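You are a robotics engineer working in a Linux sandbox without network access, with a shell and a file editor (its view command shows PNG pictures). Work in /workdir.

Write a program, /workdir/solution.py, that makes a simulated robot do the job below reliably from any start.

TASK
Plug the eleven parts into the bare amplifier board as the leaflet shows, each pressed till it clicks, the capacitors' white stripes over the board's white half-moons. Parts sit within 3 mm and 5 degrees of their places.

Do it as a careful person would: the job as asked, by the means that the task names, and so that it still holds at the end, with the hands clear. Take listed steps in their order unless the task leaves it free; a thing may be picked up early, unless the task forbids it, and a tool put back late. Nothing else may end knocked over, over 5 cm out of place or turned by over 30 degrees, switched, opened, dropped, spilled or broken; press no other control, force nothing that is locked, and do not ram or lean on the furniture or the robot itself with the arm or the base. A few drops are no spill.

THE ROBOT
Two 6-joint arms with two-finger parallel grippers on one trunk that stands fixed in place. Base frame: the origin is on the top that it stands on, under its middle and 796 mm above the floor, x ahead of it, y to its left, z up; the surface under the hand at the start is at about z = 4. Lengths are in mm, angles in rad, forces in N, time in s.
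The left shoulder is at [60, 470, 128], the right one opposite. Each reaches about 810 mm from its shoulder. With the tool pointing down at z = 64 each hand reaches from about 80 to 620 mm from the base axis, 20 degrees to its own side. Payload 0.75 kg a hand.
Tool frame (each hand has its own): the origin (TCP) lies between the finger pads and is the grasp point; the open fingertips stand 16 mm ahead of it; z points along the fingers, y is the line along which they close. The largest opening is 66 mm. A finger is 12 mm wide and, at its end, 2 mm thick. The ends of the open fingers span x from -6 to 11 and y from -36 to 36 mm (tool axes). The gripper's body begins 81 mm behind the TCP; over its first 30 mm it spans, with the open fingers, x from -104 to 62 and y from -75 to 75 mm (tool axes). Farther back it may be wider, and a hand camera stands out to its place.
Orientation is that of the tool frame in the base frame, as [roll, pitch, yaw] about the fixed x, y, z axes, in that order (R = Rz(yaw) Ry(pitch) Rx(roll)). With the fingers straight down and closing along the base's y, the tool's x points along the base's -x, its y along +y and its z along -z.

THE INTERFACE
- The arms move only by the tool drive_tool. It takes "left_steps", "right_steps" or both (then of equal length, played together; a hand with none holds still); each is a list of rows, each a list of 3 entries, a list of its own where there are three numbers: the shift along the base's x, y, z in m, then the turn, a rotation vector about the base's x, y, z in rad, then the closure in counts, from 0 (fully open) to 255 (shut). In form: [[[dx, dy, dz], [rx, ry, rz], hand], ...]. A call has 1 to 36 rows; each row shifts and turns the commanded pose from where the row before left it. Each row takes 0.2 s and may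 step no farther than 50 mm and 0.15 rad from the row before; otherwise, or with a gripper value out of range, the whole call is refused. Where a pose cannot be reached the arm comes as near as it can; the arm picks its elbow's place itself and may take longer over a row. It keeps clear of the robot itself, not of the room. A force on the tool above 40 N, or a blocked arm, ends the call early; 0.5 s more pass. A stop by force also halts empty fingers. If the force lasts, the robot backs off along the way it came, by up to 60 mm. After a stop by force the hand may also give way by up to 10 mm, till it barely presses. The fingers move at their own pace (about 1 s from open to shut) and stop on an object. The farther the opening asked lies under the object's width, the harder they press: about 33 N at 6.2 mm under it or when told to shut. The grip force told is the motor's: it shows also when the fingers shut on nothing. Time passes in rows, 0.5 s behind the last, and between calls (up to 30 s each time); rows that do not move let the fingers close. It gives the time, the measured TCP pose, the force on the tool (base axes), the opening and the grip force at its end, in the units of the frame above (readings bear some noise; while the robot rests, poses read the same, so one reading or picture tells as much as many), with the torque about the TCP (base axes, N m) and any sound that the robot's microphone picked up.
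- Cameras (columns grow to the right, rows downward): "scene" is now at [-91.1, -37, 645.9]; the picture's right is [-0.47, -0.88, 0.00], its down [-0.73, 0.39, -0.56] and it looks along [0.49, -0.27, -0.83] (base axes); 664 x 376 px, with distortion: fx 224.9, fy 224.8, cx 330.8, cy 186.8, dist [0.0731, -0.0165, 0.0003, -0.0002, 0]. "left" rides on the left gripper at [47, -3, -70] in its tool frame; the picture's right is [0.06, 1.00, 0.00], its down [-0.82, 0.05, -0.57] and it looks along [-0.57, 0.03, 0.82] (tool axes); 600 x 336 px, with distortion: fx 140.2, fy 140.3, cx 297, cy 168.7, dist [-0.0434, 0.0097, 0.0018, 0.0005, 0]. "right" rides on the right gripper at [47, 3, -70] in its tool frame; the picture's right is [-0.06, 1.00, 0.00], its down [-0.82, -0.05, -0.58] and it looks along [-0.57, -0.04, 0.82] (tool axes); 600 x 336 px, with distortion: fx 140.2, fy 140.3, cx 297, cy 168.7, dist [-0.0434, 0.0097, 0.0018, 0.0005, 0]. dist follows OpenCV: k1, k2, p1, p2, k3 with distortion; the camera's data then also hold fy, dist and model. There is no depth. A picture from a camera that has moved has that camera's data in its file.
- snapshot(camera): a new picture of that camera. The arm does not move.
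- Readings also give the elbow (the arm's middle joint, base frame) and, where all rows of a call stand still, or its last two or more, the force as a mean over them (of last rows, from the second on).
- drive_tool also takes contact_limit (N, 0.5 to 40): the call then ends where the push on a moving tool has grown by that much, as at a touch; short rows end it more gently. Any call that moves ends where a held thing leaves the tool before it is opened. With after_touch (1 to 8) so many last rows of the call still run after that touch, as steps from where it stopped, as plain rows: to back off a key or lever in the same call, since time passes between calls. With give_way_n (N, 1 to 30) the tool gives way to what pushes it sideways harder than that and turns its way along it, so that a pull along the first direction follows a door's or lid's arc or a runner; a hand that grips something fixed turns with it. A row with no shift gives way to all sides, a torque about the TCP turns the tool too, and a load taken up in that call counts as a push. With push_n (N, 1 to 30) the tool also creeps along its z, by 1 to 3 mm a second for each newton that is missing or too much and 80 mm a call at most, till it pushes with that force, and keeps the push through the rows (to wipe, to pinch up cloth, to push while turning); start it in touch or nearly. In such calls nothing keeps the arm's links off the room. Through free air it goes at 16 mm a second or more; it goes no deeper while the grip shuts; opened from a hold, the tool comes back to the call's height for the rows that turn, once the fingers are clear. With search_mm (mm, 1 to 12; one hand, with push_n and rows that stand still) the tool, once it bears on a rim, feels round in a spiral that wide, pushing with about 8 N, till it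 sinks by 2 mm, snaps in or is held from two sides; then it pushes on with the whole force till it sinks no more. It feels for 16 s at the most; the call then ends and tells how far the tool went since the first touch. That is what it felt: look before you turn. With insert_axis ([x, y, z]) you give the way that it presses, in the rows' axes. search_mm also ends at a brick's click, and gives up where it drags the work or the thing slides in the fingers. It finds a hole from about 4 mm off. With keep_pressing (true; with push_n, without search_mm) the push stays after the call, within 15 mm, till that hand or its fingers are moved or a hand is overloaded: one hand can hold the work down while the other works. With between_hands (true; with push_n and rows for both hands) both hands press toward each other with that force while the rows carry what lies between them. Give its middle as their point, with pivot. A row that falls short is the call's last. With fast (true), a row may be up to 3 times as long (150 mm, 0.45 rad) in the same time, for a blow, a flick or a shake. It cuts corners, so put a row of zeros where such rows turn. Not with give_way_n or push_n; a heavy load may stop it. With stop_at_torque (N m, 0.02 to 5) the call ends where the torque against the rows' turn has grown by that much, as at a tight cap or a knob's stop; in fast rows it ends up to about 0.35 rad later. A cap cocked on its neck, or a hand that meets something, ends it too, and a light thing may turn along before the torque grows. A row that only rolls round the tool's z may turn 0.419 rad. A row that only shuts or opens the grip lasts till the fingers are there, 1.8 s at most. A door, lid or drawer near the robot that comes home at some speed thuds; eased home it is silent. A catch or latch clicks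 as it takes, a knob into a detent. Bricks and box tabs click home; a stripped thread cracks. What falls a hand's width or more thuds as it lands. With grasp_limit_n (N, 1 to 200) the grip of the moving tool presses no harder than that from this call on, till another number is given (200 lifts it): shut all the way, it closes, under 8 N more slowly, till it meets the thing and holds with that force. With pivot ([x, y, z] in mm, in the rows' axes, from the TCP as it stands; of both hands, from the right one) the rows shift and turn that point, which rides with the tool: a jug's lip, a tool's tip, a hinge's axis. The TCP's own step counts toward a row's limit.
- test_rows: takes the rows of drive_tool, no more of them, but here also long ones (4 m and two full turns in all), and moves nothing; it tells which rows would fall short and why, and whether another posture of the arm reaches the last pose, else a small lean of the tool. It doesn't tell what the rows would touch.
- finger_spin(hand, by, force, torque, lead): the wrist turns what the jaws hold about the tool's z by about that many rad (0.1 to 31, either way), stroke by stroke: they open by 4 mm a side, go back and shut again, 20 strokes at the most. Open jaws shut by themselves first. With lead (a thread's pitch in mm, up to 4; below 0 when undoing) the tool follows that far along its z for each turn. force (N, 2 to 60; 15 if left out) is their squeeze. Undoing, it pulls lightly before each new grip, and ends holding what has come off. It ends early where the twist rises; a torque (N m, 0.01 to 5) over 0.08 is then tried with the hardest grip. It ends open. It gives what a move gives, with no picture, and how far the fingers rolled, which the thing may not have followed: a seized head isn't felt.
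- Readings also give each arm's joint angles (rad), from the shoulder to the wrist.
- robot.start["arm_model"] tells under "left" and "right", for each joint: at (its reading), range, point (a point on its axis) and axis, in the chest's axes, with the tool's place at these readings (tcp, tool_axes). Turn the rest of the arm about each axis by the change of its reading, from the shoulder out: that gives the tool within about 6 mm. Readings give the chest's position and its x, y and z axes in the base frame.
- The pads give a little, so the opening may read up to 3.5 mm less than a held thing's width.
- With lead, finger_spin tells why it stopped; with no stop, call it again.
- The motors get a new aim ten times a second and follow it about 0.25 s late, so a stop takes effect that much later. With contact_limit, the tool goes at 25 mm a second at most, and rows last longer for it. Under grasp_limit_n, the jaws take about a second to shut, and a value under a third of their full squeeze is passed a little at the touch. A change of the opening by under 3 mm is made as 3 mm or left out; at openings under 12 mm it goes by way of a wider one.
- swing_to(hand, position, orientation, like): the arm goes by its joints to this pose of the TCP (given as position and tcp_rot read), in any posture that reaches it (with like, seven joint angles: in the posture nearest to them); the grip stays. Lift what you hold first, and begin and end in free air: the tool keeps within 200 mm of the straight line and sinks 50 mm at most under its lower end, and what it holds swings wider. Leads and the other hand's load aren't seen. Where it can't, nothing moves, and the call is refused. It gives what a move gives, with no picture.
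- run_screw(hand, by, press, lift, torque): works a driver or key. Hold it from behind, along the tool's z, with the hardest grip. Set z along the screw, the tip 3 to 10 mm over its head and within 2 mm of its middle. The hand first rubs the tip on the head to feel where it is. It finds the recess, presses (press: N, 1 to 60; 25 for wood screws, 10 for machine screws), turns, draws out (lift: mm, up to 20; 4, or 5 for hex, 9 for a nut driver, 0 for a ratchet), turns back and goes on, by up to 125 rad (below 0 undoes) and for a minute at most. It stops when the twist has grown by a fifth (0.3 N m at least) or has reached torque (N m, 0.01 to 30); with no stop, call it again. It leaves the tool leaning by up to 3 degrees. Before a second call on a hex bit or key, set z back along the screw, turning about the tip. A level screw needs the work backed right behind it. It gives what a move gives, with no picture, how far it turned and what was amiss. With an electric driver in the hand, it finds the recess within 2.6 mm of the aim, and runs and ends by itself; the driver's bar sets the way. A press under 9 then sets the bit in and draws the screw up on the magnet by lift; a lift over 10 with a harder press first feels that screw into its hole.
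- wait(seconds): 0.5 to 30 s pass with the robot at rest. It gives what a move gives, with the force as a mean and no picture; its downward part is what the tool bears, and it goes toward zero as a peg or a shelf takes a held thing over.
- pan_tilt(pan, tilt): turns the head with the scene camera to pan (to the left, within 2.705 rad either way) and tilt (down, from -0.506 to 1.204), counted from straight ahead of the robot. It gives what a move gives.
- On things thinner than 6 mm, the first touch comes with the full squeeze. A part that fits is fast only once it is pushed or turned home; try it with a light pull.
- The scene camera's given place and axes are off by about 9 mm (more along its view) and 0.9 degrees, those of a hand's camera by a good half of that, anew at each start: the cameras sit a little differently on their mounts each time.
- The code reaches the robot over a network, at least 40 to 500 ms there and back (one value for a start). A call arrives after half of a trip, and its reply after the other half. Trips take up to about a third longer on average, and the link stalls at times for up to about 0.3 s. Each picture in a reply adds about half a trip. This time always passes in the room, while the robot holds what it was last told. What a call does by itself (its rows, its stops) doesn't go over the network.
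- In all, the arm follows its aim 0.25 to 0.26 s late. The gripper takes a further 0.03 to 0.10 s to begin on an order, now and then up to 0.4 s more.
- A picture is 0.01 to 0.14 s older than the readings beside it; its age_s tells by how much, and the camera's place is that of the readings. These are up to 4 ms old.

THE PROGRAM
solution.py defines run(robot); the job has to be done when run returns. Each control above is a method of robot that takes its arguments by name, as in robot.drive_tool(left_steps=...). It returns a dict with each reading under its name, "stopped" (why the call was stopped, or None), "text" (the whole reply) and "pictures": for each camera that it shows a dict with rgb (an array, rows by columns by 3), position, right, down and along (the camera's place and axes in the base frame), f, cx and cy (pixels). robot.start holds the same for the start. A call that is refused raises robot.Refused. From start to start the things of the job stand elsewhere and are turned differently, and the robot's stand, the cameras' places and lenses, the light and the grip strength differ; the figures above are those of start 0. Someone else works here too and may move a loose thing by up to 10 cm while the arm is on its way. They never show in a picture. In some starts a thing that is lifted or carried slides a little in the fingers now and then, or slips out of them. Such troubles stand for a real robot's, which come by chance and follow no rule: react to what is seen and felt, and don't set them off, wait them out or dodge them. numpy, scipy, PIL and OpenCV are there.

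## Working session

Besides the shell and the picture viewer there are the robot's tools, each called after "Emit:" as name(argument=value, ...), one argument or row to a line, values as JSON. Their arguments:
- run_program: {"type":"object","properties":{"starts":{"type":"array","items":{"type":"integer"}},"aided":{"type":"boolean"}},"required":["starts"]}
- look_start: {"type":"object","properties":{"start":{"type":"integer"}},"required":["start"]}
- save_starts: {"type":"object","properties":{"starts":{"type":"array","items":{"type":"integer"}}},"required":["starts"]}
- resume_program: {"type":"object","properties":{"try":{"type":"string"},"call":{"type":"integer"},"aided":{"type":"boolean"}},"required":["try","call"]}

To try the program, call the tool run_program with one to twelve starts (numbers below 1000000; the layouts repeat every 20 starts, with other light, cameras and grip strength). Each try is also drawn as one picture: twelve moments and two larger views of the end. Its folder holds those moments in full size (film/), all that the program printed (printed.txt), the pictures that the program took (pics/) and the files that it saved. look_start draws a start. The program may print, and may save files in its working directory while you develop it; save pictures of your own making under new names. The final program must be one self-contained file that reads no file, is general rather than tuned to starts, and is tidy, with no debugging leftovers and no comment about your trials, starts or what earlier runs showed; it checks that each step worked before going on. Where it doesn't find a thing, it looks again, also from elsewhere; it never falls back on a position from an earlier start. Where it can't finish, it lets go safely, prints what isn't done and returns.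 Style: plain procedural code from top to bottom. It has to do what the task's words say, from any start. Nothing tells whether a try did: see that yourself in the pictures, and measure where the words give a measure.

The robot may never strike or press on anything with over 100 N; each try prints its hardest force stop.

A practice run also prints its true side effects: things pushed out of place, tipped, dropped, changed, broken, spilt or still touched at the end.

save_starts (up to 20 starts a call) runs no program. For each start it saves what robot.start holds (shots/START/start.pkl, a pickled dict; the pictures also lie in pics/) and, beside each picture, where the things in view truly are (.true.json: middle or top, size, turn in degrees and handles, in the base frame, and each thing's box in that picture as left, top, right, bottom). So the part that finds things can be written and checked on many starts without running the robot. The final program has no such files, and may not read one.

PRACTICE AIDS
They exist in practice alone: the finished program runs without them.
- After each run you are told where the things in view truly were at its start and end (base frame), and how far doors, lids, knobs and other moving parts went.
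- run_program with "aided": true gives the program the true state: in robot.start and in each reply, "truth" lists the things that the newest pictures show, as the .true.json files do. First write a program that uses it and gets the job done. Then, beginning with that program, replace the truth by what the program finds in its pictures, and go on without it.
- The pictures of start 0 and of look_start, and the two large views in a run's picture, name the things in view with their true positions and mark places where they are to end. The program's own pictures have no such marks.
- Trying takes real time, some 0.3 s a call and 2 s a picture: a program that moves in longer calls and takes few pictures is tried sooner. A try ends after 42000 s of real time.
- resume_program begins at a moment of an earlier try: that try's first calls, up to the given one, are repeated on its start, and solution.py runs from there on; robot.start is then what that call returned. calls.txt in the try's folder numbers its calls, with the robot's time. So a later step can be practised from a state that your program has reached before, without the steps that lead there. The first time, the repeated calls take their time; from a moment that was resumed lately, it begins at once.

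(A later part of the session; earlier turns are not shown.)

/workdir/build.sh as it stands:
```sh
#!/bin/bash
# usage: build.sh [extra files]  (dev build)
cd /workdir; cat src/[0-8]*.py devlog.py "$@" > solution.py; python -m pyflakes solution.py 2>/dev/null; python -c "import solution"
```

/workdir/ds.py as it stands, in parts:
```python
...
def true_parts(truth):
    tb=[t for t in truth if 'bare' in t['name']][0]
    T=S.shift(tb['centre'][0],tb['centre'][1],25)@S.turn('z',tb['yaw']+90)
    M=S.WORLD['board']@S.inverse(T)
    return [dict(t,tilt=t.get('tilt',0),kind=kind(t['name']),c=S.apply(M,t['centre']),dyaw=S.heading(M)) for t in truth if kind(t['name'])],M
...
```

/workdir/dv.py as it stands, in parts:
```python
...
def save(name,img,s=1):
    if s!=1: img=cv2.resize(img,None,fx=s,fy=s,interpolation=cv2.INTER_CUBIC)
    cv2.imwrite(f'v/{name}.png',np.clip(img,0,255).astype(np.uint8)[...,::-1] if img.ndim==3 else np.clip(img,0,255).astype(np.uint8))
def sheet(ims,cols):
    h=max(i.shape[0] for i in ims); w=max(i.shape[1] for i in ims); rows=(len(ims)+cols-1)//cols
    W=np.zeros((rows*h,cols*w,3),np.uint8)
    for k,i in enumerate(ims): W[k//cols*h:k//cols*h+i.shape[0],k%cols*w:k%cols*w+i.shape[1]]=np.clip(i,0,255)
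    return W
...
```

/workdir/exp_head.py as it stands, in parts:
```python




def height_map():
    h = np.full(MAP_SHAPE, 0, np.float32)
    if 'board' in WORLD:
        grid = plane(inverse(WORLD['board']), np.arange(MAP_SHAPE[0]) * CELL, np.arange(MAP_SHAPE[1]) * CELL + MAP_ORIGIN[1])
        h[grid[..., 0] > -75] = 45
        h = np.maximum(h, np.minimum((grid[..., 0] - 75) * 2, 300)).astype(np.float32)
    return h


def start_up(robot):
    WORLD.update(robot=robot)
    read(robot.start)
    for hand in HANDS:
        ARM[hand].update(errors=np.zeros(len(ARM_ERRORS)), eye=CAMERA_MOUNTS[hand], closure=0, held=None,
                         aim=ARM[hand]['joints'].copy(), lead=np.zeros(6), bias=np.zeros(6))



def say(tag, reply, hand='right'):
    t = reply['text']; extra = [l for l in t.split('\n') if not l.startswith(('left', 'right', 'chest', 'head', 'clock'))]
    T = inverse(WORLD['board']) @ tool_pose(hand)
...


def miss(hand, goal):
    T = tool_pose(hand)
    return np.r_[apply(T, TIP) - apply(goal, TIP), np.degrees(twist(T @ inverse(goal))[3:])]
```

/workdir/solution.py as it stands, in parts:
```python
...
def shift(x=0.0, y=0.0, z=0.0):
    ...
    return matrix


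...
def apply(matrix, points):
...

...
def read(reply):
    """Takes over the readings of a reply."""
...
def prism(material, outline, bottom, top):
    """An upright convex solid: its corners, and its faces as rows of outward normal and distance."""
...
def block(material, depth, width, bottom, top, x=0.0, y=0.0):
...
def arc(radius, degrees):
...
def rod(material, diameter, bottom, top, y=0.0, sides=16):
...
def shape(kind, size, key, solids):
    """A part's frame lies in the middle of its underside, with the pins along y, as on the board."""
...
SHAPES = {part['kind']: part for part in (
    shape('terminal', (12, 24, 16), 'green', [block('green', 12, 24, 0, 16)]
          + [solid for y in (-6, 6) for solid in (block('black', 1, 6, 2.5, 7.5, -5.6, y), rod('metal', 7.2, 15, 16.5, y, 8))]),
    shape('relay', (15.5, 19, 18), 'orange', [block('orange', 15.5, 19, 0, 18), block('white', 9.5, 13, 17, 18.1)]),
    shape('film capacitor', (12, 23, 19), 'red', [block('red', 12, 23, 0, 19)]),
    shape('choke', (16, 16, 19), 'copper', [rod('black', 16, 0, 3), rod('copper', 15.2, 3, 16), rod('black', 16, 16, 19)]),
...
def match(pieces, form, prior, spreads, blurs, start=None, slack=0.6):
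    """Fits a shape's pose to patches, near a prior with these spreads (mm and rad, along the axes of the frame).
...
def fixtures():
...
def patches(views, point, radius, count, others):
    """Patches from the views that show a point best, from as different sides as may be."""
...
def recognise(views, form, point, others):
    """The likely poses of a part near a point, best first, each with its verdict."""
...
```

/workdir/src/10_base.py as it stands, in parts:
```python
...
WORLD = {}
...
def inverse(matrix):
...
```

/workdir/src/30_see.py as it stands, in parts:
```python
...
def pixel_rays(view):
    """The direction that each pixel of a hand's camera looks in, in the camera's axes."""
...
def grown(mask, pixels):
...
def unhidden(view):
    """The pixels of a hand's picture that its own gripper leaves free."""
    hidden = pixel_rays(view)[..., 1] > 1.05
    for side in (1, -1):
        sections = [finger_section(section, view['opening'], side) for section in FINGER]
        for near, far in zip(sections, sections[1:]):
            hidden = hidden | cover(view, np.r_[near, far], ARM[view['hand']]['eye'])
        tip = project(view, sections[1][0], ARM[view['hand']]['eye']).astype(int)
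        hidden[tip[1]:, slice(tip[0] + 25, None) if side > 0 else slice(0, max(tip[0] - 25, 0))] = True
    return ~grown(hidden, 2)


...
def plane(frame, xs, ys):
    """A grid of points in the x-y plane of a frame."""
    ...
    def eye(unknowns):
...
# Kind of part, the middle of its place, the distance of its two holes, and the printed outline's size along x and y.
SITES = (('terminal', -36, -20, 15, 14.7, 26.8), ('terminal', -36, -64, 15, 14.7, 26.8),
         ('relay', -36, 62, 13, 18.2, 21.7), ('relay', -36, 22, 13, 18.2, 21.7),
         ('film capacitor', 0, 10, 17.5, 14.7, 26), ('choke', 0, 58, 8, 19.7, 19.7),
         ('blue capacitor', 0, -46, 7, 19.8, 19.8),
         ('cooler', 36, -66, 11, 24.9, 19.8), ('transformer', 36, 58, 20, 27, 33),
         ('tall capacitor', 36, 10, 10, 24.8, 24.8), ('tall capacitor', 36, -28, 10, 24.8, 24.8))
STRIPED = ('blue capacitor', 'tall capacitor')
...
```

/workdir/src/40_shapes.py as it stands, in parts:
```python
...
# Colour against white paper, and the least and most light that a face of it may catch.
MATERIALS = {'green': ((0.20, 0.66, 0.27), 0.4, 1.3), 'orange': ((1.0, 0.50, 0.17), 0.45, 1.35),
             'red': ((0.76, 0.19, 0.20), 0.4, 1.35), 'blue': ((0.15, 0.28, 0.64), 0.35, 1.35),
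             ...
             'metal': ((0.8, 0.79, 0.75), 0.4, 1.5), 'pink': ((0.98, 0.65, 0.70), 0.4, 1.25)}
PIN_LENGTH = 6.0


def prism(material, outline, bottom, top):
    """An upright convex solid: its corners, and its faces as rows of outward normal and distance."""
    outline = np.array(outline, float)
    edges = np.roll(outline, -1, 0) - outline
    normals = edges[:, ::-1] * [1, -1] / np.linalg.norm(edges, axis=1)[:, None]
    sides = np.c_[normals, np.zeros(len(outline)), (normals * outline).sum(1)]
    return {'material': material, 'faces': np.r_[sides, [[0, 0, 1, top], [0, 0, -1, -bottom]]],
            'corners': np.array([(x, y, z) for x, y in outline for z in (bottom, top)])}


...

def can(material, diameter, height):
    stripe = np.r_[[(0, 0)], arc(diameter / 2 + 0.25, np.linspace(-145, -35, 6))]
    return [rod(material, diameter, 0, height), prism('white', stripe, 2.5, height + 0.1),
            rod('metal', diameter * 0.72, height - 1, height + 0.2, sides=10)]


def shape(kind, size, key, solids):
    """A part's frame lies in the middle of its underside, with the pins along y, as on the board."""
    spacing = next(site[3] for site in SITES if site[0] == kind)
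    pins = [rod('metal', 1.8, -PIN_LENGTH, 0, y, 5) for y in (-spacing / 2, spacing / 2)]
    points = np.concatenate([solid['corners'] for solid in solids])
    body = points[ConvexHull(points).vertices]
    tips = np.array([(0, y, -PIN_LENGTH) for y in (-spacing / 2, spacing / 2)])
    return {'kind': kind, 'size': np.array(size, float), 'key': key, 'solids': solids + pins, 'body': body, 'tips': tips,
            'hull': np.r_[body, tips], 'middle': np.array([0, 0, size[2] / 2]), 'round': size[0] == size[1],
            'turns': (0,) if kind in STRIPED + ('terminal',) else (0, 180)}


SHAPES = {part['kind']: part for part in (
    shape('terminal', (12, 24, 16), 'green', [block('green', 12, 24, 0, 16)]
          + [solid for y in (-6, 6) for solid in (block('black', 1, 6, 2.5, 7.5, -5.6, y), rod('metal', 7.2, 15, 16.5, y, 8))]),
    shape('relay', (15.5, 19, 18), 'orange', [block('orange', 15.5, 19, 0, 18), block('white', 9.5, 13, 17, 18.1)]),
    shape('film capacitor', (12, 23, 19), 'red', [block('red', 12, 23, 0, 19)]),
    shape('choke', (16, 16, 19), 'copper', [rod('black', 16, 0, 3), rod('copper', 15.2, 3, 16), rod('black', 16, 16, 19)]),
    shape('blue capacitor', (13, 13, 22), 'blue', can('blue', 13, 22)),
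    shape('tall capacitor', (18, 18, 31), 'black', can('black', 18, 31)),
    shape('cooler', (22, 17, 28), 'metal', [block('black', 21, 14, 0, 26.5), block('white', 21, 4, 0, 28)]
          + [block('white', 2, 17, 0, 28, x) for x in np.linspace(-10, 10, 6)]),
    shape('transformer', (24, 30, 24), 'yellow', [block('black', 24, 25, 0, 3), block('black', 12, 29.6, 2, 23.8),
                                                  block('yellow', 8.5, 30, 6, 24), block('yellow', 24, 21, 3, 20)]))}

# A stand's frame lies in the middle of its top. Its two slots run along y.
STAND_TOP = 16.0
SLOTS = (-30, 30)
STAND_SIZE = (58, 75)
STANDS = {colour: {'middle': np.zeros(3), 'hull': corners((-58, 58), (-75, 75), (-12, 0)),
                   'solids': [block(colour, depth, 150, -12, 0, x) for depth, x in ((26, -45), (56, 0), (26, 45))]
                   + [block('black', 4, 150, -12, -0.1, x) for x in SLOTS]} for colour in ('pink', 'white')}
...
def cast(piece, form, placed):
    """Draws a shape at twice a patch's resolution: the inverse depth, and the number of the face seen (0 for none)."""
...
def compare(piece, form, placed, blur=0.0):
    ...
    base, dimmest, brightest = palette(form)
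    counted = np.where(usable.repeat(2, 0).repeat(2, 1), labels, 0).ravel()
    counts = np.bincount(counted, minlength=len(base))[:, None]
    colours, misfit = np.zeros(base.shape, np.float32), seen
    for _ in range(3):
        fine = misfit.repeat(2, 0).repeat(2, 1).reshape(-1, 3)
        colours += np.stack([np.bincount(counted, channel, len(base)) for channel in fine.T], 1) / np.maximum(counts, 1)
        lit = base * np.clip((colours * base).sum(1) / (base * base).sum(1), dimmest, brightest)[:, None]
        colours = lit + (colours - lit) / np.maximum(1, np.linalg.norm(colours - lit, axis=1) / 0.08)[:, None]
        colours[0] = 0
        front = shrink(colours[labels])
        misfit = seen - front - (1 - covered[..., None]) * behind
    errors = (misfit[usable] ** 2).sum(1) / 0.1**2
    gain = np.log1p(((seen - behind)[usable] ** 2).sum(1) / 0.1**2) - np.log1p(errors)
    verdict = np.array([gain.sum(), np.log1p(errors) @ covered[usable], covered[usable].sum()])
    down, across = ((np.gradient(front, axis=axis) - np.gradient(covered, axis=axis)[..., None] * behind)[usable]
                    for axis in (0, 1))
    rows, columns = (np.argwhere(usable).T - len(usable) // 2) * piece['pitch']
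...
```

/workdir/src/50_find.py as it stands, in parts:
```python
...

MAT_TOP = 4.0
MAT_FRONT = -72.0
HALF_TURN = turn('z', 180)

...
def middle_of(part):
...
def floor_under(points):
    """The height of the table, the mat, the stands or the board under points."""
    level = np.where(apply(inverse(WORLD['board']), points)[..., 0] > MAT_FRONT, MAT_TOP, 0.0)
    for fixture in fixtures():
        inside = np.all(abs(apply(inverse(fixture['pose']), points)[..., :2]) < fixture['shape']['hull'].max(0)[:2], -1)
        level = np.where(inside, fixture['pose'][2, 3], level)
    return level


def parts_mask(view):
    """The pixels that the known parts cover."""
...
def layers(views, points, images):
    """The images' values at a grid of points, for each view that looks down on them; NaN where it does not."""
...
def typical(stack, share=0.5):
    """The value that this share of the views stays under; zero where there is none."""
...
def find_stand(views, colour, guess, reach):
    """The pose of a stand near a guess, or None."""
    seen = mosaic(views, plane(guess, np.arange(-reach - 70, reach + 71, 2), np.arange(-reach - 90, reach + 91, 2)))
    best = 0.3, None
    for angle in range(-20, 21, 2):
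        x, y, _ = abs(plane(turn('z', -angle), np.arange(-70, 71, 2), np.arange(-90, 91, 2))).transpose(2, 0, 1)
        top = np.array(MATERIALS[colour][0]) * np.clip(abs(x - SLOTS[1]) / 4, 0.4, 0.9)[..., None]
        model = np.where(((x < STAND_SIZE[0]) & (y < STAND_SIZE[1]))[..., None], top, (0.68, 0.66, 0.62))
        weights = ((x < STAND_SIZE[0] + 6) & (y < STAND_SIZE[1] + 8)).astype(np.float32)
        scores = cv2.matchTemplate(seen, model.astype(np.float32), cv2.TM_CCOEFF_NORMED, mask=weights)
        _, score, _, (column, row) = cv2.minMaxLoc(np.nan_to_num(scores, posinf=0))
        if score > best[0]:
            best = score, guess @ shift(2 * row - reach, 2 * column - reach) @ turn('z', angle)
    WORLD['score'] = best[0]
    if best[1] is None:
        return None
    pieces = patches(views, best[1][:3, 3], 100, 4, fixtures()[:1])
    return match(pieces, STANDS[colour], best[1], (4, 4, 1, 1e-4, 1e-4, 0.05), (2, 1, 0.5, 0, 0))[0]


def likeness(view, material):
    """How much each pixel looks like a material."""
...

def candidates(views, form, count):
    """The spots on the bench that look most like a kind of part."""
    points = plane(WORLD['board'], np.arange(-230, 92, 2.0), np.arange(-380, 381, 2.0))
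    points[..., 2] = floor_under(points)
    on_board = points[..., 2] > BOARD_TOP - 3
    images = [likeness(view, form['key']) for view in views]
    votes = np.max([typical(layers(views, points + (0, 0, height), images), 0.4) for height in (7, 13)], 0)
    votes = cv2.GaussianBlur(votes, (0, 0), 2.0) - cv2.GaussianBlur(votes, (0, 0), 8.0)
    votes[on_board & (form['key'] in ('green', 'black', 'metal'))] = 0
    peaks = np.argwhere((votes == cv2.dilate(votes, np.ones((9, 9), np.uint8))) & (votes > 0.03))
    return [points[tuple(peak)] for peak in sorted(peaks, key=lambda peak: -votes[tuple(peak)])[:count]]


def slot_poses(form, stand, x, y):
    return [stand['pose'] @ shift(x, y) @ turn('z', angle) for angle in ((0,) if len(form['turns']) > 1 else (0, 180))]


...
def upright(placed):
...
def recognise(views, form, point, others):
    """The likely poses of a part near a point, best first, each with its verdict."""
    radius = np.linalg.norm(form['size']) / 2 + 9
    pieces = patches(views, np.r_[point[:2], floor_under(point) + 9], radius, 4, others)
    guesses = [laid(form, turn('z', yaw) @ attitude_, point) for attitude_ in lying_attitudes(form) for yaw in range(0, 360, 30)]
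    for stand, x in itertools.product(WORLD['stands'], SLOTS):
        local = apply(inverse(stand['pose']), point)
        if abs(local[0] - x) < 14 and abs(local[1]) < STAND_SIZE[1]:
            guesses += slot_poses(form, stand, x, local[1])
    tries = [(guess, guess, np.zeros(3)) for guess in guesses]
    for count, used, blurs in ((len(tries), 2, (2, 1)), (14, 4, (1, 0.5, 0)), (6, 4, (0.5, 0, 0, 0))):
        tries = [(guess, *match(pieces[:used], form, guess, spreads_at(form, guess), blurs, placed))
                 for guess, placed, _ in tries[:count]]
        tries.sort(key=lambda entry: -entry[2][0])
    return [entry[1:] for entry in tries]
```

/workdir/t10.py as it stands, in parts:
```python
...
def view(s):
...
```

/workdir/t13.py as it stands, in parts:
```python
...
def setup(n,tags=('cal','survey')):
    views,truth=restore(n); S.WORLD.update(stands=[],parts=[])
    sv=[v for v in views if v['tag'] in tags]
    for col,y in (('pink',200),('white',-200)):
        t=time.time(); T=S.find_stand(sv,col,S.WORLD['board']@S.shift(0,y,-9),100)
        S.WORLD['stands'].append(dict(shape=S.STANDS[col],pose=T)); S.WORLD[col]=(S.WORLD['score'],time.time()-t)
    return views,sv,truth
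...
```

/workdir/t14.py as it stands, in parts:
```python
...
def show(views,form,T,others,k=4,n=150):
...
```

View /workdir/v/a.png

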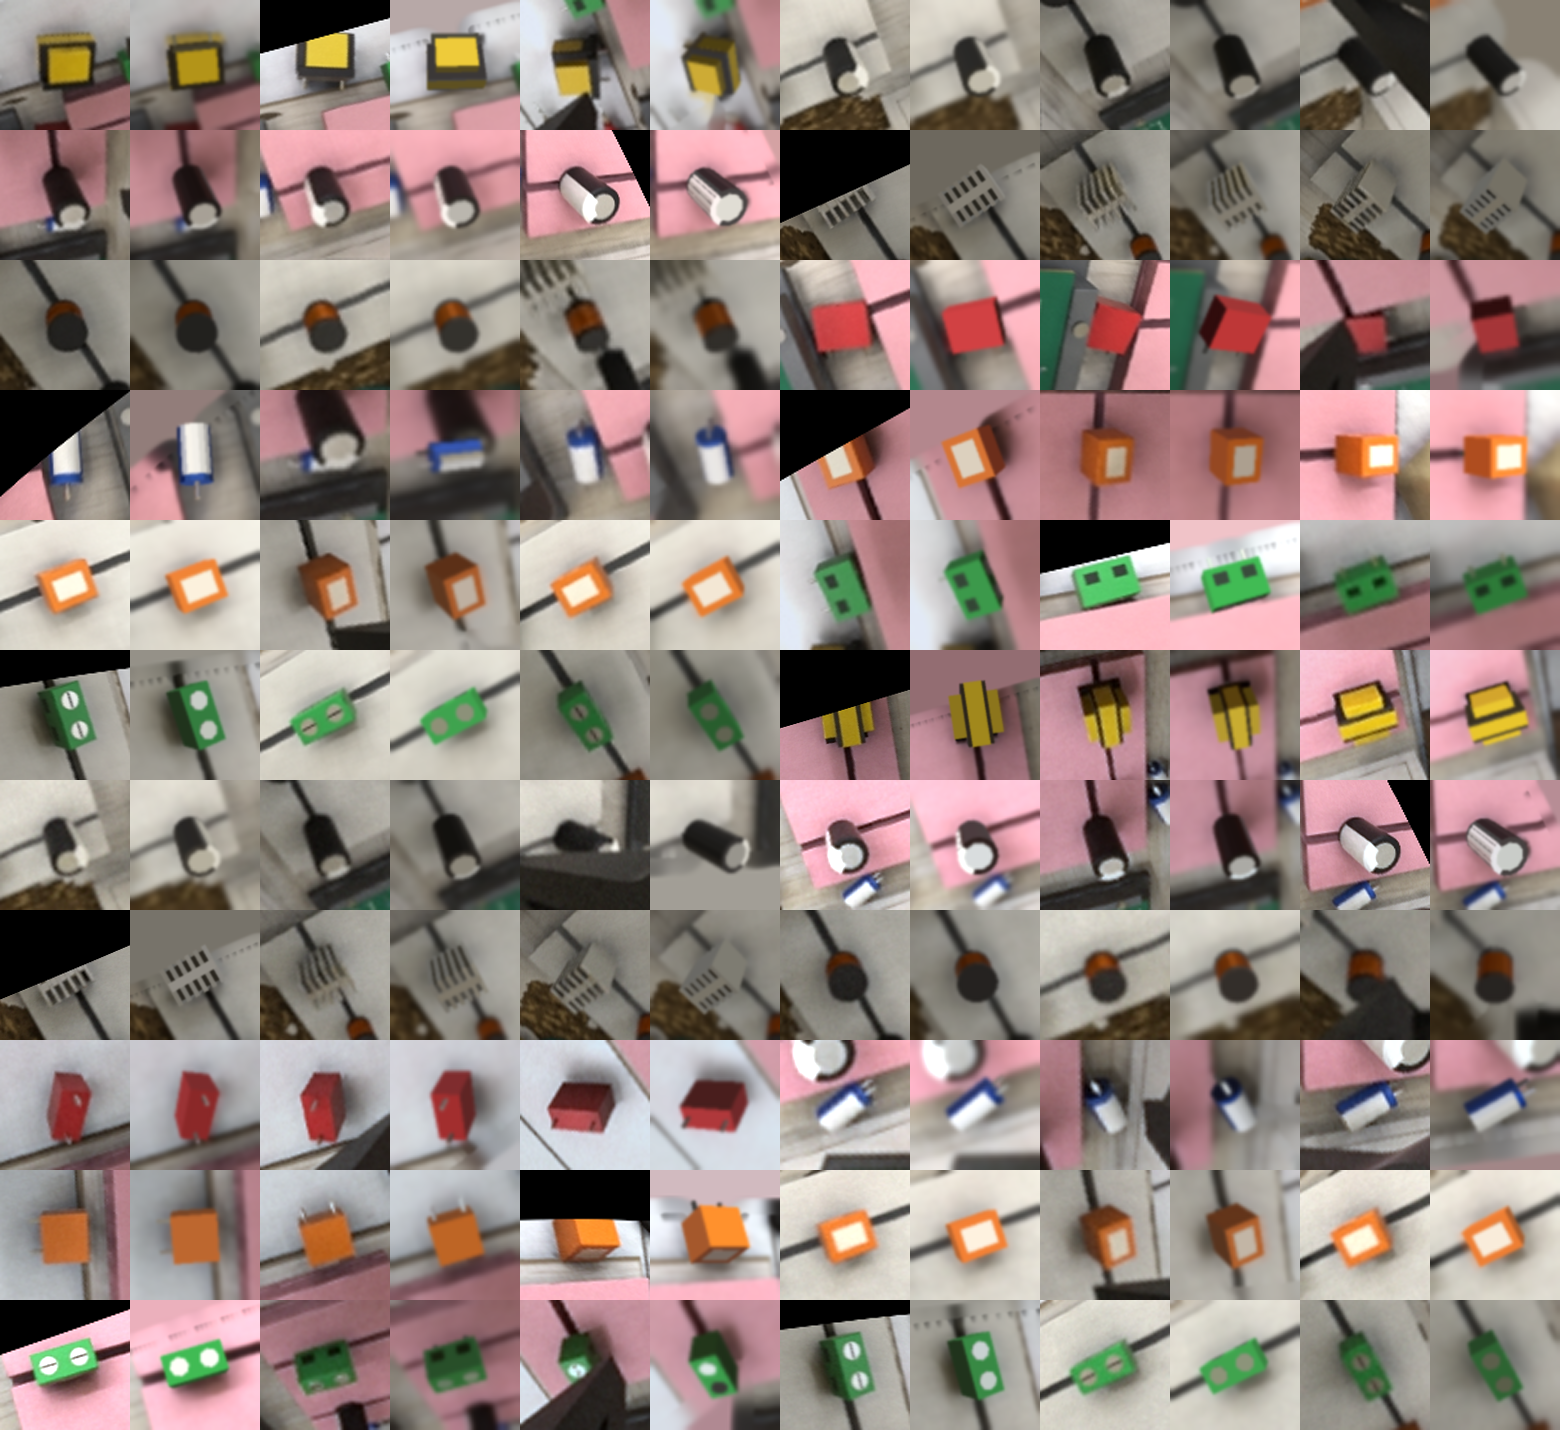

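```bash
cd /workdir && python - <<'EOF'
s=open('/workdir/src/30_see.py').read()
s=s.replace("    hidden = pixel_rays(view)[..., 1] > 1.05\n","    hidden = pixel_rays(view)[..., 1] > 1.05\n    hidden[[0, -1]] = hidden[:, [0, -1]] = True\n")
s=s.replace("    return ~grown(hidden, 2)","    return ~grown(hidden, 2)")
open('/workdir/src/30_see.py','w').write(s)
EOF
./build.sh exp_head.py; cat > t15.py <<'EOF'
from t14 import *
from solution import block,rod,prism,arc,shape
def can(m,d,h,w,z0,disc,e):
    st=np.r_[[(0,0)],arc(d/2+e,np.linspace(-90-w*10,-90+w*10,8))]
    return [rod(m,d,0,h),prism('white',st,z0,h+0.1),rod('metal',disc,h-1,h+0.2,sides=12)]
M={'terminal':([12,24,16,6,6,2.5,7.5,7.2,6,.5],lambda p:[block('green',p[0],p[1],0,p[2])]+[s for y in(-1,1) for s in (block('black',1,p[4],p[5],p[6],-p[0]/2+.4,y*p[3]),rod('metal',p[7],15,p[2]+p[9],y*p[8],8))]),
'relay':([15.5,19,18,9.5,13],lambda p:[block('orange',p[0],p[1],0,p[2]),block('white',p[3],p[4],15,p[2]+.1)]),
'film capacitor':([12,23,19],lambda p:[block('red',p[0],p[1],0,p[2])]),
'choke':([16,15.2,3,16,19],lambda p:[rod('black',p[0],0,p[2]),rod('copper',p[1],p[2],p[3]),rod('black',p[0],p[3],p[4])]),
'blue capacitor':([13,22,5.5,2.5,9.4,.3],lambda p:can('blue',*p)),
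'tall capacitor':([18,31,5.5,2.5,13,.3],lambda p:can('black',*p)),
'cooler':([14,26.5,4,2,17,28,10],lambda p:[block('black',2*p[6],p[0],0,p[1]),block('white',2*p[6],p[2],0,p[5])]+[block('white',p[3],p[4],0,p[5],x) for x in np.linspace(-p[6],p[6],6)]),
'transformer':([24,25,3,12,30,24,8.5,6,24,21,3,20],lambda p:[block('black',p[0],p[1],0,p[2]),block('black',p[3],p[4]-.4,1,p[5]-.2),block('yellow',p[6],p[4],p[7],p[5]),block('yellow',p[8],p[9],p[10],p[11])])}
data={k:[] for k in M}
kinds=[k for k in M if k[:4] in sys.argv[1:]]
for n in (24,31,40,22,43,28):
    views,sv,truth=setup(n); P,_=true_parts(truth)
    for p in P:
        if p['kind'] in kinds and (p['tilt']>5 or n in(24,40,43)):
            f=S.SHAPES[p['kind']]; T=S.recognise(views,f,p['c'],S.fixtures())[0][0]
            oth=S.fixtures()+[dict(shape=S.SHAPES[q['kind']],pose=S.shift(*q['c'])@S.shift(z=3-S.SHAPES[q['kind']]['size'][2]/2)) for q in P if q is not p and q['tilt']<5]
            data[p['kind']].append([S.patches(views,S.apply(T,f['middle']),np.linalg.norm(f['size'])/2+6,6,oth),T,p['c']])
for k in kinds:
    p=np.array(M[k][0],float); f0=S.SHAPES[k]
    def ev(p,keep=False):
        f=shape(k,f0['size'],f0['key'],M[k][1](p)); tot=0
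        for d in data[k]:
            T,v=S.match(d[0],f,d[1],(3,3,3,.1,.1,.1),(0,0,0),slack=0.5); tot+=v[0]
            if keep: d[1]=T
        return tot
    for r in range(3):
        ev(p,True); ev(p,True); b=ev(p)
        for i in range(len(p)):
            e=np.eye(len(p))[i]*0.4; a,c=ev(p-e),ev(p+e); cur=a+c-2*b
            st=np.clip(-(c-a)/2/cur,-2.5,2.5) if cur<0 else np.sign(c-a)*2
            nb=ev(p+e*st)
            if nb>b: p=p+e*st; b=nb
    f=shape(k,f0['size'],f0['key'],M[k][1](p))
    print(k,p,int(b),'dz',np.array([((S.apply(d[1],f['hull']).min(0)+S.apply(d[1],f['hull']).max(0))/2-d[2])[2] for d in data[k]]),'tilt',[int(np.degrees(np.arccos(d[1][2,2]))) for d in data[k]],flush=True)
EOF
export OMP_NUM_THREADS=1; (timeout 570 python t15.py term rela film chok > o1.txt &  timeout 570 python t15.py tran blue tall cool > o2.txt; wait); cat o1.txt o2.txt
```

```text
terminal [12.06 23.78 16.26  6.04  5.81  3.19  7.54  7.19  6.03  1.32] 67219 dz [-1.02 -0.83 -0.82 -0.8  -0.53 -0.88  0.01] tilt [86, 0, 1, 1, 0, 0, 91]
relay [15.47 18.94 18.29  8.33 12.42] 75411 dz [-0.7  -1.13 -2.27 -0.52 -1.2  -0.11 -1.08] tilt [0, 1, 92, 75, 0, 1, 0]
film capacitor [11.89 22.78 18.75] 38133 dz [-0.06 -1.19 -0.65 -1.64] tilt [91, 179, 179, 74]
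choke [15.5  15.14  2.39 15.39 19.  ] 20368 dz [ 4.94 -1.27  4.92] tilt [179, 0, 179]
blue capacitor [13.28 21.45  5.29  3.15  8.6   0.68] 26402 dz [ 0.32  0.16 -0.67  0.42 -1.59] tilt [89, 90, 91, 89, 90]
tall capacitor [17.6  30.91  6.1   3.71 12.1   0.5 ] 72322 dz [-0.94 -1.17  0.07 -1.03 -1.35 -0.43 -0.87 -0.82] tilt [0, 0, 90, 0, 0, 99, 0, 1]
cooler [16.21 27.03  3.39  1.6  16.65 28.16 10.19] 21011 dz [0.09 0.41 0.29] tilt [0, 1, 0]
transformer [24.8  27.6   4.06 12.71 29.99 23.35  8.7   7.6  24.23 20.03  3.   21.41] 58509 dz [0.46 0.6  0.76] tilt [91, 0, 0]
```

```bash
cd /workdir && python - <<'EOF'
s=open('/workdir/src/40_shapes.py').read()
a=s.index("def can("); b=s.index("def shape(")
s=s[:a]+'''def can(material, diameter, height):
    stripe = np.r_[[(0, 0)], arc(diameter / 2 + 0.5, np.linspace(-147, -33, 8))]
    return [rod(material, diameter, 0, height), prism('white', stripe, 3.4, height + 0.1),
            rod('metal', diameter * 0.67, height - 1, height + 0.2, sides=12)]


'''+s[b:]
a=s.index("SHAPES = {"); b=s.index("# A stand's frame")
s=s[:a]+'''SHAPES = {part['kind']: part for part in (
    shape('terminal', (12, 24, 16), 'green',
          [block('green', 12, 24, 0, 16)] + [block('black', 1, 5.8, 3.2, 7.5, -5.6, y) for y in (-6, 6)]
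          + [rod('metal', 7.2, 15, 17, y, 8) for y in (-6, 6)]),
    shape('relay', (15.5, 19, 18), 'orange', [block('orange', 15.5, 19, 0, 18.1), block('white', 8.5, 12.5, 17, 18.3)]),
    shape('film capacitor', (12, 23, 19), 'red', [block('red', 12, 23, 0, 19)]),
    shape('choke', (16, 16, 19), 'copper',
          [rod('black', 15.6, 0, 2.6), rod('copper', 15, 2.6, 15.6), rod('black', 15.6, 15.6, 19)]),
    shape('blue capacitor', (13, 13, 22), 'blue', can('blue', 13.1, 21.7)),
    shape('tall capacitor', (18, 18, 31), 'black', can('black', 17.7, 31)),
    shape('cooler', (22, 17, 28), 'metal', [block('black', 20.4, 16, 0, 27), block('white', 20.4, 3.4, 0, 28)]
          + [block('white', 1.6, 17, 0, 28, x) for x in np.linspace(-10.2, 10.2, 6)]),
    shape('transformer', (24, 30, 24), 'yellow',
          [block('black', 24.3, 27.5, 0, 4), block('black', 12.6, 29.6, 1, 23.4), block('yellow', 8.7, 30, 7.6, 23.6),
           block('yellow', 24, 20, 3, 21.4)]))}

'''+s[b:]
open('/workdir/src/40_shapes.py','w').write(s)
EOF
./build.sh exp_head.py; cat > t16.py <<'EOF'
from t14 import *
D={}
def gather(p,f,T):
    near,lab=S.cast(p,f,T); lab=lab[::2,::2]; mats=[None]+[s['material'] for s in f['solids'] for _ in s['faces']]
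    ids=np.array([0]+[i+1 for i,s in enumerate(f['solids']) for _ in s['faces']])
    for l in np.unique(lab)[1:]:
        m=(lab==l)&(cv2.erode((ids[lab]==ids[l]).astype(np.uint8),np.ones((3,3)))>0)&p['shown']&(p['others'][::2,::2]<near[::2,::2])
        if m.sum()>12: D.setdefault(mats[l]+('/cool' if f.get('kind')=='cooler' else ''),[]).append(np.median(p['colours'][m],0))
for n in (24,31,40,22,43,28):
    views,sv,truth=setup(n); P,M=true_parts(truth)
    for s in S.WORLD['stands']:
        for p in S.patches(views,s['pose'][:3,3],100,5,[]): gather(p,s['shape'],s['pose'])
    for p in P:
        f=S.SHAPES[p['kind']]; T=S.recognise(views,f,p['c'],S.fixtures())[0][0]
        for q in S.patches(views,S.apply(T,f['middle']),np.linalg.norm(f['size'])/2+6,6,S.fixtures()): gather(q,f,T)
for m,c in D.items():
    c=np.array(c); u=np.median(c/np.linalg.norm(c,axis=1)[:,None],0); s=c@u/(u@u); r=np.linalg.norm(c-s[:,None]*u,axis=1)
    print(m,len(c),'base',u*np.percentile(s,75),'s',np.percentile(s,[2,10,50,90,98])/np.percentile(s,75),'rest',np.percentile(r,[50,90,97]))
EOF
python t16.py
```

```text
pink 118 base [1.01 0.71 0.75] s [0.26 0.41 0.82 1.19 1.34] rest [0.02 0.05 0.2 ]
black 404 base [0.25 0.23 0.21] s [0.34 0.4  0.77 1.27 1.66] rest [0.02 0.07 0.16]
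white 384 base [1.09 1.06 1.01] s [0.37 0.51 0.84 1.09 1.22] rest [0.03 0.09 0.11]
yellow 124 base [0.97 0.79 0.18] s [0.27 0.39 0.81 1.17 1.34] rest [0.04 0.09 0.13]
metal 141 base [0.85 0.86 0.77] s [0.5  0.53 0.9  1.19 1.63] rest [0.04 0.1  0.13]
black/cool 13 base [0.32 0.3  0.25] s [0.71 0.73 0.89 1.13 1.19] rest [0.01 0.02 0.03]
white/cool 57 base [0.77 0.75 0.69] s [0.7  0.73 0.84 1.11 1.15] rest [0.01 0.03 0.04]
copper 40 base [0.5  0.22 0.03] s [0.74 0.78 0.88 1.39 1.65] rest [0.01 0.06 0.09]
red 86 base [0.76 0.29 0.29] s [0.39 0.48 0.82 1.28 1.45] rest [0.05 0.1  0.15]
blue 70 base [0.25 0.36 0.68] s [0.44 0.5  0.79 1.14 1.26] rest [0.03 0.08 0.12]
orange 162 base [0.99 0.53 0.25] s [0.41 0.48 0.82 1.17 1.3 ] rest [0.04 0.12 0.17]
green 159 base [0.33 0.67 0.36] s [0.39 0.47 0.8  1.15 1.43] rest [0.04 0.1  0.13]
```

```bash
cd /workdir && python - <<'EOF'
s=open('/workdir/src/40_shapes.py').read()
a=s.index("MATERIALS = {"); b=s.index("PIN_LENGTH")
s=s[:a]+'''MATERIALS = {'green': ((0.29, 0.67, 0.33), 0.38, 1.4), 'orange': ((0.99, 0.52, 0.22), 0.4, 1.35),
             'red': ((0.76, 0.25, 0.25), 0.38, 1.45), 'blue': ((0.22, 0.34, 0.68), 0.38, 1.35),
             'yellow': ((0.97, 0.79, 0.18), 0.35, 1.35), 'copper': ((0.6, 0.28, 0.07), 0.5, 1.5),
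             'black': ((0.22, 0.21, 0.2), 0.3, 1.5), 'white': ((1.0, 0.98, 0.94), 0.48, 1.35),
             'metal': ((0.85, 0.85, 0.78), 0.42, 1.6), 'pink': ((1.0, 0.7, 0.75), 0.35, 1.35)}
'''+s[b:]
s=s.replace("""        colours = lit + (colours - lit) / np.maximum(1, np.linalg.norm(colours - lit, axis=1) / 0.08)[:, None]
""","""        allowed = 0.05 + 0.08 * lit.max(1)
        colours = lit + (colours - lit) / np.maximum(1, np.linalg.norm(colours - lit, axis=1) / allowed)[:, None]
""")
open('/workdir/src/40_shapes.py','w').write(s)
s=open('/workdir/src/50_find.py').read()
s=s.replace("""    level = np.where(apply(inverse(WORLD['board']), points)[..., 0] > MAT_FRONT, MAT_TOP, 0.0)
""","""    level = WORLD['board'][2, 3] + np.where(apply(inverse(WORLD['board']), points)[..., 0] > MAT_FRONT, MAT_TOP, TABLE_TOP)
""")
s=s.replace("MAT_TOP = 4.0\nMAT_FRONT = -72.0\n","# In the board's frame.\nTABLE_TOP = -25.6\nMAT_TOP = -21.6\nMAT_FRONT = -72.0\nSTAND_TOP = -9.6\n")
s=s.replace("""    pieces = patches(views, best[1][:3, 3], 100, 4, fixtures()[:1])
    return match(pieces, STANDS[colour], best[1], (4, 4, 1, 1e-4, 1e-4, 0.05), (2, 1, 0.5, 0, 0))[0]""","""    pieces = patches(views, best[1][:3, 3], 100, 4, fixtures()[:1])
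    return match(pieces, STANDS[colour], best[1], (4, 4, 0.1, 1e-4, 1e-4, 0.05), (2, 1, 0.5, 0, 0))[0]""")
a=s.index("def candidates("); b=s.index("def slot_poses")
s=s[:a]+'''def peaks(votes, least):
    """The local maxima of a map, best first."""
    found = np.argwhere((votes == cv2.dilate(votes, np.ones((9, 9), np.uint8))) & (votes > least))
    return sorted(map(tuple, found), key=lambda peak: -votes[peak])


def coloured_spots(views, form):
    """The spots on the bench that look most like a kind of part."""
    points = plane(WORLD['board'], np.arange(-230, 92, 2.0), np.arange(-380, 381, 2.0))
    points[..., 2] = floor_under(points)
    images = [likeness(view, form['key']) * ~parts_mask(view) for view in views]
    votes = np.max([typical(layers(views, points + (0, 0, height), images), 0.5) for height in (6, 13)], 0)
    votes = cv2.GaussianBlur(votes, (0, 0), form['size'].mean() / 5)
    xx, yy, xy = (cv2.Sobel(votes, -1, dx, dy) for dx, dy in ((2, 0), (0, 2), (1, 1)))
    roundness = (-(xx + yy) - np.hypot(xx - yy, 2 * xy)) * form['size'].mean() ** 2 / 100
    return [points[peak] for peak in peaks(roundness, 0.03)]


def blocked_spots(views):
    """The spots where something stands over a slot."""
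    spots = []
    for stand, x in itertools.product(WORLD['stands'], SLOTS):
        points = plane(stand['pose'], x + np.array([-5, 0, 5]), np.arange(-68, 69, 2.0))
        levels = layers(views, points, [view['rgb'].max(2) for view in views])
        depths = typical(1 - levels[:, 1] / np.maximum(levels[:, [0, 2]].min(1), 1), 0.8)
        hidden = cv2.GaussianBlur(1 - depths[None] / np.percentile(depths, 80), (0, 0), 3)
        spots += [points[1, peak[1]] for peak in peaks(hidden, 0.4)]
    return spots


'''+s[b:]
s=s.replace("        tries.sort(key=lambda entry: -entry[2][0])","        tries.sort(key=lambda entry: -entry[2][0] * (1.05 if upright(entry[0]) else 1))")
open('/workdir/src/50_find.py','w').write(s)
s=open('/workdir/src/40_shapes.py').read()
s=s.replace("STAND_TOP = 16.0\n","")
open('/workdir/src/40_shapes.py','w').write(s)
EOF
sed -i 's/S.shift(0,y,-9)/S.shift(0,y,S.STAND_TOP)/' t13.py; ./build.sh exp_head.py; cat > t17.py <<'EOF'
from t14 import *
for n in map(int,sys.argv[1:]):
    views,sv,truth=setup(n); P,M=true_parts(truth)
    B=S.blocked_spots(sv); print(n,'blocked',len(B),[int(min(np.hypot(*(c-p['c'])[:2]) for c in B)) for p in P if p['tilt']<5])
    for k in ('terminal','relay','transformer','film capacitor','blue capacitor','choke','tall capacitor','cooler'):
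        f=S.SHAPES[k]; t=time.time()
        C=S.coloured_spots(sv,f)[:5]; out=[]; good=[]
        if k in('tall capacitor','cooler'): C+=[b for b in B if all(np.hypot(*(b-S.middle_of(q))[:2])>15 for q in S.WORLD['parts'])]
        for c in C:
            R=S.recognise(sv,f,c,S.fixtures()+S.WORLD['parts']); T,v=R[0]
            ok=[p for p in P if p['kind']==k and np.hypot(*(S.apply(T,f['middle'])-p['c'])[:2])<7]
            out.append(f"{'*' if ok else ''}{v[0]/max(v[2],1):.1f}/{v[1]/max(v[2],1):.2f}"+(f"(t{np.degrees(np.arccos(T[2,2])):.0f},{ok[0]['tilt']})" if ok else ''))
            if ok: good.append(dict(shape=f,pose=T))
        S.WORLD['parts']+=good
        print('  ',k[:5],' '.join(out),'%.0fs'%(time.time()-t),flush=True)
EOF
export OMP_NUM_THREADS=1; (timeout 570 python t17.py 24 31 40 > o1.txt &  timeout 570 python t17.py 22 43 28 > o2.txt; wait); cat o1.txt o2.txt
```

```text
24 blocked 7 [0, 0, 3, 2, 1, 1, 5]
   termi *3.3/0.24(t89,90) *1.9/1.17(t92,0) *3.1/0.25(t0,0) 0.7/0.76 0.7/0.97 13s
   relay *3.1/0.26(t0,0) *2.8/0.22(t0,0) 1.7/1.55 2.1/0.62 2.1/1.00 7s
   trans 1.9/0.95 *3.2/0.35(t92,90) 2.0/0.72 1.9/0.70 0.2/2.01 8s
   film  *3.0/0.29(t91,90) 2.0/1.33 0.9/2.08 0.2/2.13 2.7/0.74 8s
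   blue  *0.9/2.04(t71,90) 1.0/0.68 1.2/0.89 0.7/0.75 1.1/0.97 6s
   choke *3.7/0.34(t0,0) 1.0/0.91 2.1/0.63 1.8/0.69 3.5/0.28 5s
   tall  *2.5/0.60(t1,0) 1.6/0.23 2.9/0.37 1.0/0.88 1.8/0.24 *2.9/0.65(t0,0) 0.6/0.87 *2.5/0.60(t0,0) 14s
   coole 0.0/1.64 *1.4/0.40(t0,0) 0.1/1.29 -0.1/1.39 0.2/1.54 *1.5/0.40(t0,0) 9s
31 blocked 9 [6, 1, 4, 2, 1, 3, 1, 3]
   termi *3.0/0.36(t0,0) *2.1/0.99(t87,0) 1.2/1.07 1.8/0.30 0.9/0.65 12s
   relay *3.1/0.49(t90,90) *3.1/0.28(t1,0) 1.6/1.52 1.0/1.16 1.5/1.04 7s
   trans *2.6/0.31(t0,0) 1.7/0.77 1.8/0.70 0.3/1.89 0.3/1.46 7s
   film  *2.8/0.17(t1,0) 2.0/1.25 1.1/2.00 1.2/1.96 -0.3/2.39 8s
   blue  *2.1/0.97(t85,90) 0.9/0.29 1.6/0.95 1.7/0.60 1.7/1.21 6s
   choke *3.6/0.33(t0,0) 1.7/1.52 1.9/0.60 1.6/0.57 2.1/0.53 6s
   tall  *2.6/0.54(t0,0) 2.0/0.27 1.7/0.45 2.7/0.32 1.6/0.29 0.7/0.76 *2.6/0.52(t0,0) 10s
   coole 0.6/0.96 *1.6/0.52(t0,0) 1.3/1.19 0.2/1.29 0.1/0.74 *1.4/0.40(t0,0) 7s
40 blocked 8 [1, 1, 0, 3, 3, 3, 2, 9]
   termi *3.0/0.40(t0,0) *3.1/0.24(t0,0) *2.0/1.11(t97,0) 0.6/0.98 0.7/0.82 10s
   relay *3.4/0.27(t104,75) *3.0/0.29(t0,0) 1.7/1.43 1.9/0.64 2.6/1.12 5s
   trans 2.1/0.86 *2.9/0.40(t0,0) 2.0/0.57 2.0/0.58 0.3/1.90 6s
   film  *4.0/0.33(t179,180) 2.1/1.18 1.3/1.85 -0.1/2.38 2.2/0.59 5s
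   blue  2.7/0.69 0.9/0.67 1.2/0.80 1.2/0.96 1.1/0.86 4s
   choke *3.6/0.30(t0,0) 1.2/0.81 1.9/0.56 1.9/0.56 1.8/1.42 5s
   tall  1.6/0.50 1.3/1.12 0.6/1.03 1.7/0.29 *2.6/0.55(t0,0) *2.8/0.67(t0,0) 0.5/0.84 *2.6/0.55(t0,0) 12s
   coole 1.0/1.27 0.2/0.82 1.2/0.61 0.1/1.49 0.9/0.72 *1.3/0.34(t0,0) 7s
22 blocked 10 [3, 1, 5, 1, 1, 6, 2, 1, 0, 7]
   termi *3.1/0.38(t1,0) *2.1/1.07(t96,0) 1.1/1.15 0.7/0.80 0.9/0.85 14s
   relay *3.0/0.26(t0,0) *2.8/0.29(t0,0) 1.7/1.47 1.3/1.21 2.0/0.89 8s
   trans 2.0/0.90 *2.8/0.34(t0,0) 2.0/0.58 1.9/0.55 1.3/0.80 7s
   film  *2.9/0.16(t1,0) 2.0/1.21 1.0/2.00 0.3/2.29 -0.2/2.35 8s
   blue  *2.5/0.46(t0,0) 1.1/0.59 1.3/0.81 1.1/0.70 1.2/0.95 6s
   choke *3.6/0.32(t0,0) 1.2/0.65 2.0/0.50 1.8/1.41 1.9/0.51 6s
   tall  1.8/0.19 1.4/0.46 1.8/0.25 0.9/1.00 *2.6/0.54(t0,0) 0.6/0.62 *2.6/0.52(t0,0) 11s
   coole *1.3/0.39(t0,0) 0.2/1.12 0.3/1.71 0.3/0.70 0.2/1.22 *1.3/0.36(t0,0) 7s
43 blocked 9 [12, 0, 1, 5, 3, 2, 1, 0, 7]
   termi *2.5/0.35(t0,0) *1.7/1.32(t87,0) 1.8/0.40 0.8/0.89 1.3/1.02 13s
   relay 2.2/1.53 *2.7/0.26(t0,0) *3.0/0.29(t0,0) 1.2/1.40 2.5/1.17 8s
   trans *2.9/0.32(t0,0) 2.1/0.87 2.0/0.78 1.9/0.76 2.1/0.68 8s
   film  *3.4/0.42(t178,180) 2.2/1.53 1.0/1.83 0.1/2.14 2.5/0.73 7s
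   blue  *1.4/1.60(t92,90) 1.3/0.72 0.2/0.65 0.2/0.86 1.2/1.33 6s
   choke *4.1/0.30(t0,0) 1.3/1.64 2.0/0.55 1.9/0.64 1.1/0.85 6s
   tall  *2.7/0.53(t1,0) 1.9/0.36 1.8/0.24 2.0/0.14 3.2/0.29 *2.6/0.50(t1,0) 0.5/0.89 *2.8/0.57(t0,0) 12s
   coole 0.0/1.47 0.4/0.81 0.9/1.02 0.2/1.85 *1.2/0.40(t1,0) *1.1/0.40(t0,0) 6s
28 blocked 8 [3, 2, 2, 6, 2, 1, 1, 5]
   termi *2.6/0.23(t92,90) *3.2/0.47(t1,0) *1.8/1.34(t78,0) 1.8/0.39 0.6/0.94 9s
   relay *2.8/0.38(t0,0) 1.7/1.67 *3.0/0.46(t1,0) 1.2/1.49 1.7/0.85 5s
   trans *2.9/0.34(t0,0) 2.1/1.01 1.8/0.93 1.8/0.90 0.2/2.22 6s
   film  *3.4/0.25(t104,105) 1.9/1.49 0.8/1.82 -0.1/2.37 -0.0/1.66 5s
   blue  *3.8/0.41(t92,90) 1.2/0.78 1.3/0.98 0.0/1.15 1.4/0.97 5s
   choke *3.6/0.53(t0,0) 1.3/0.93 1.2/1.65 1.5/0.68 0.1/1.29 5s
   tall  1.7/0.45 *2.5/0.62(t1,0) 1.9/0.21 1.9/0.53 1.7/0.25 *2.5/0.61(t1,0) 0.4/1.03 *2.5/0.73(t0,0) 11s
   coole -0.0/1.74 0.3/1.85 0.8/0.99 -0.0/1.85 0.1/1.71 *1.1/0.71(t0,0) 8s
```

```bash
cd /workdir && cat > t17.py <<'EOF'
from t14 import *
ims=[]
kinds=sys.argv[1].split(',')
for n in map(int,sys.argv[2:]):
    views,sv,truth=setup(n); P,M=true_parts(truth); sv=views
    for p in P:
        if p['kind'][:4] not in kinds:
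            f=S.SHAPES[p['kind']]
            if p['tilt']<5: S.WORLD['parts'].append(dict(shape=f,pose=S.shift(*p['c'])@S.shift(z=2.4-f['size'][2]/2)))
            else: S.WORLD['parts'].append(dict(shape=f,pose=S.recognise(sv,f,p['c'],S.fixtures())[0][0]))
    for k in S.SHAPES:
        if k[:4] not in kinds: continue
        f=S.SHAPES[k]; t=time.time()
        C=S.coloured_spots(sv,f)[:5]; out=[]; good=[]
        for c in C:
            R=S.recognise(sv,f,c,S.fixtures()+S.WORLD['parts']); T,v=R[0]
            ok=[p for p in P if p['kind']==k and np.hypot(*(S.apply(T,f['middle'])-p['c'])[:2])<7]
            out.append(f"{'*' if ok else ''}{v[0]/max(v[2],1):.1f}/{v[1]/max(v[2],1):.2f}/{v[2]:.0f}"+(f"(t{np.degrees(np.arccos(T[2,2])):.0f},{ok[0]['tilt']},d{np.hypot(*(c-ok[0]['c'])[:2]):.0f})" if ok else ''))
            ims+=show(sv,f,T,S.fixtures()+S.WORLD['parts'],2,100)
        print(n,k[:5],' '.join(out),'%.0fs'%(time.time()-t),flush=True)
save('a',sheet(ims,20))
EOF
python t17.py tall,blue 24 31 40 22 43
```

```text
24 blue  *0.6/2.11/1478(t94,90,d6) 1.2/0.87/960 1.3/0.70/983 0.7/0.75/271 1.1/0.97/558 8s
24 tall  *2.9/0.60/3070(t1,0,d2) *3.3/0.37/1595(t0,0,d1) 1.1/0.88/2266 1.6/0.23/589 2.5/0.41/1693 10s
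31 blue  1.4/1.06/1284 0.9/0.96/781 1.6/0.97/1048 2.8/0.89/839 *1.3/1.95/1036(t88,90,d7) 8s
31 tall  *3.2/0.33/1733(t0,0,d0) 1.0/0.61/2889 2.5/0.51/1731 -0.2/1.33/3345 0.3/2.04/3483 15s
40 blue  0.9/0.75/970 *1.7/1.42/923(t93,90,d9) *1.1/1.79/692(t115,90,d6) 1.4/0.71/1070 1.2/0.96/605 8s
40 tall  *3.3/0.33/1481(t0,0,d2) *2.9/0.77/2992(t0,0,d2) 1.0/0.60/3257 2.3/0.49/1827 0.7/0.63/636 12s
22 blue  *2.4/0.56/893(t0,0,d0) 0.9/0.86/1767 1.5/0.83/1349 1.5/1.00/1046 1.1/0.70/319 9s
22 tall  *3.3/0.34/1499(t0,0,d2) 0.7/2.42/2345 1.8/0.19/653 1.0/0.68/3839 2.4/0.53/1776 11s
43 blue  *1.0/1.60/1710(t72,90,d5) 0.7/1.01/678 1.0/0.59/1142 0.2/1.05/1087 2.9/0.96/1072 8s
43 tall  *3.3/0.31/1945(t0,0,d1) *3.2/0.45/1659(t1,0,d3) 0.7/1.03/4048 2.0/0.14/622 1.3/0.67/1340 10s
```

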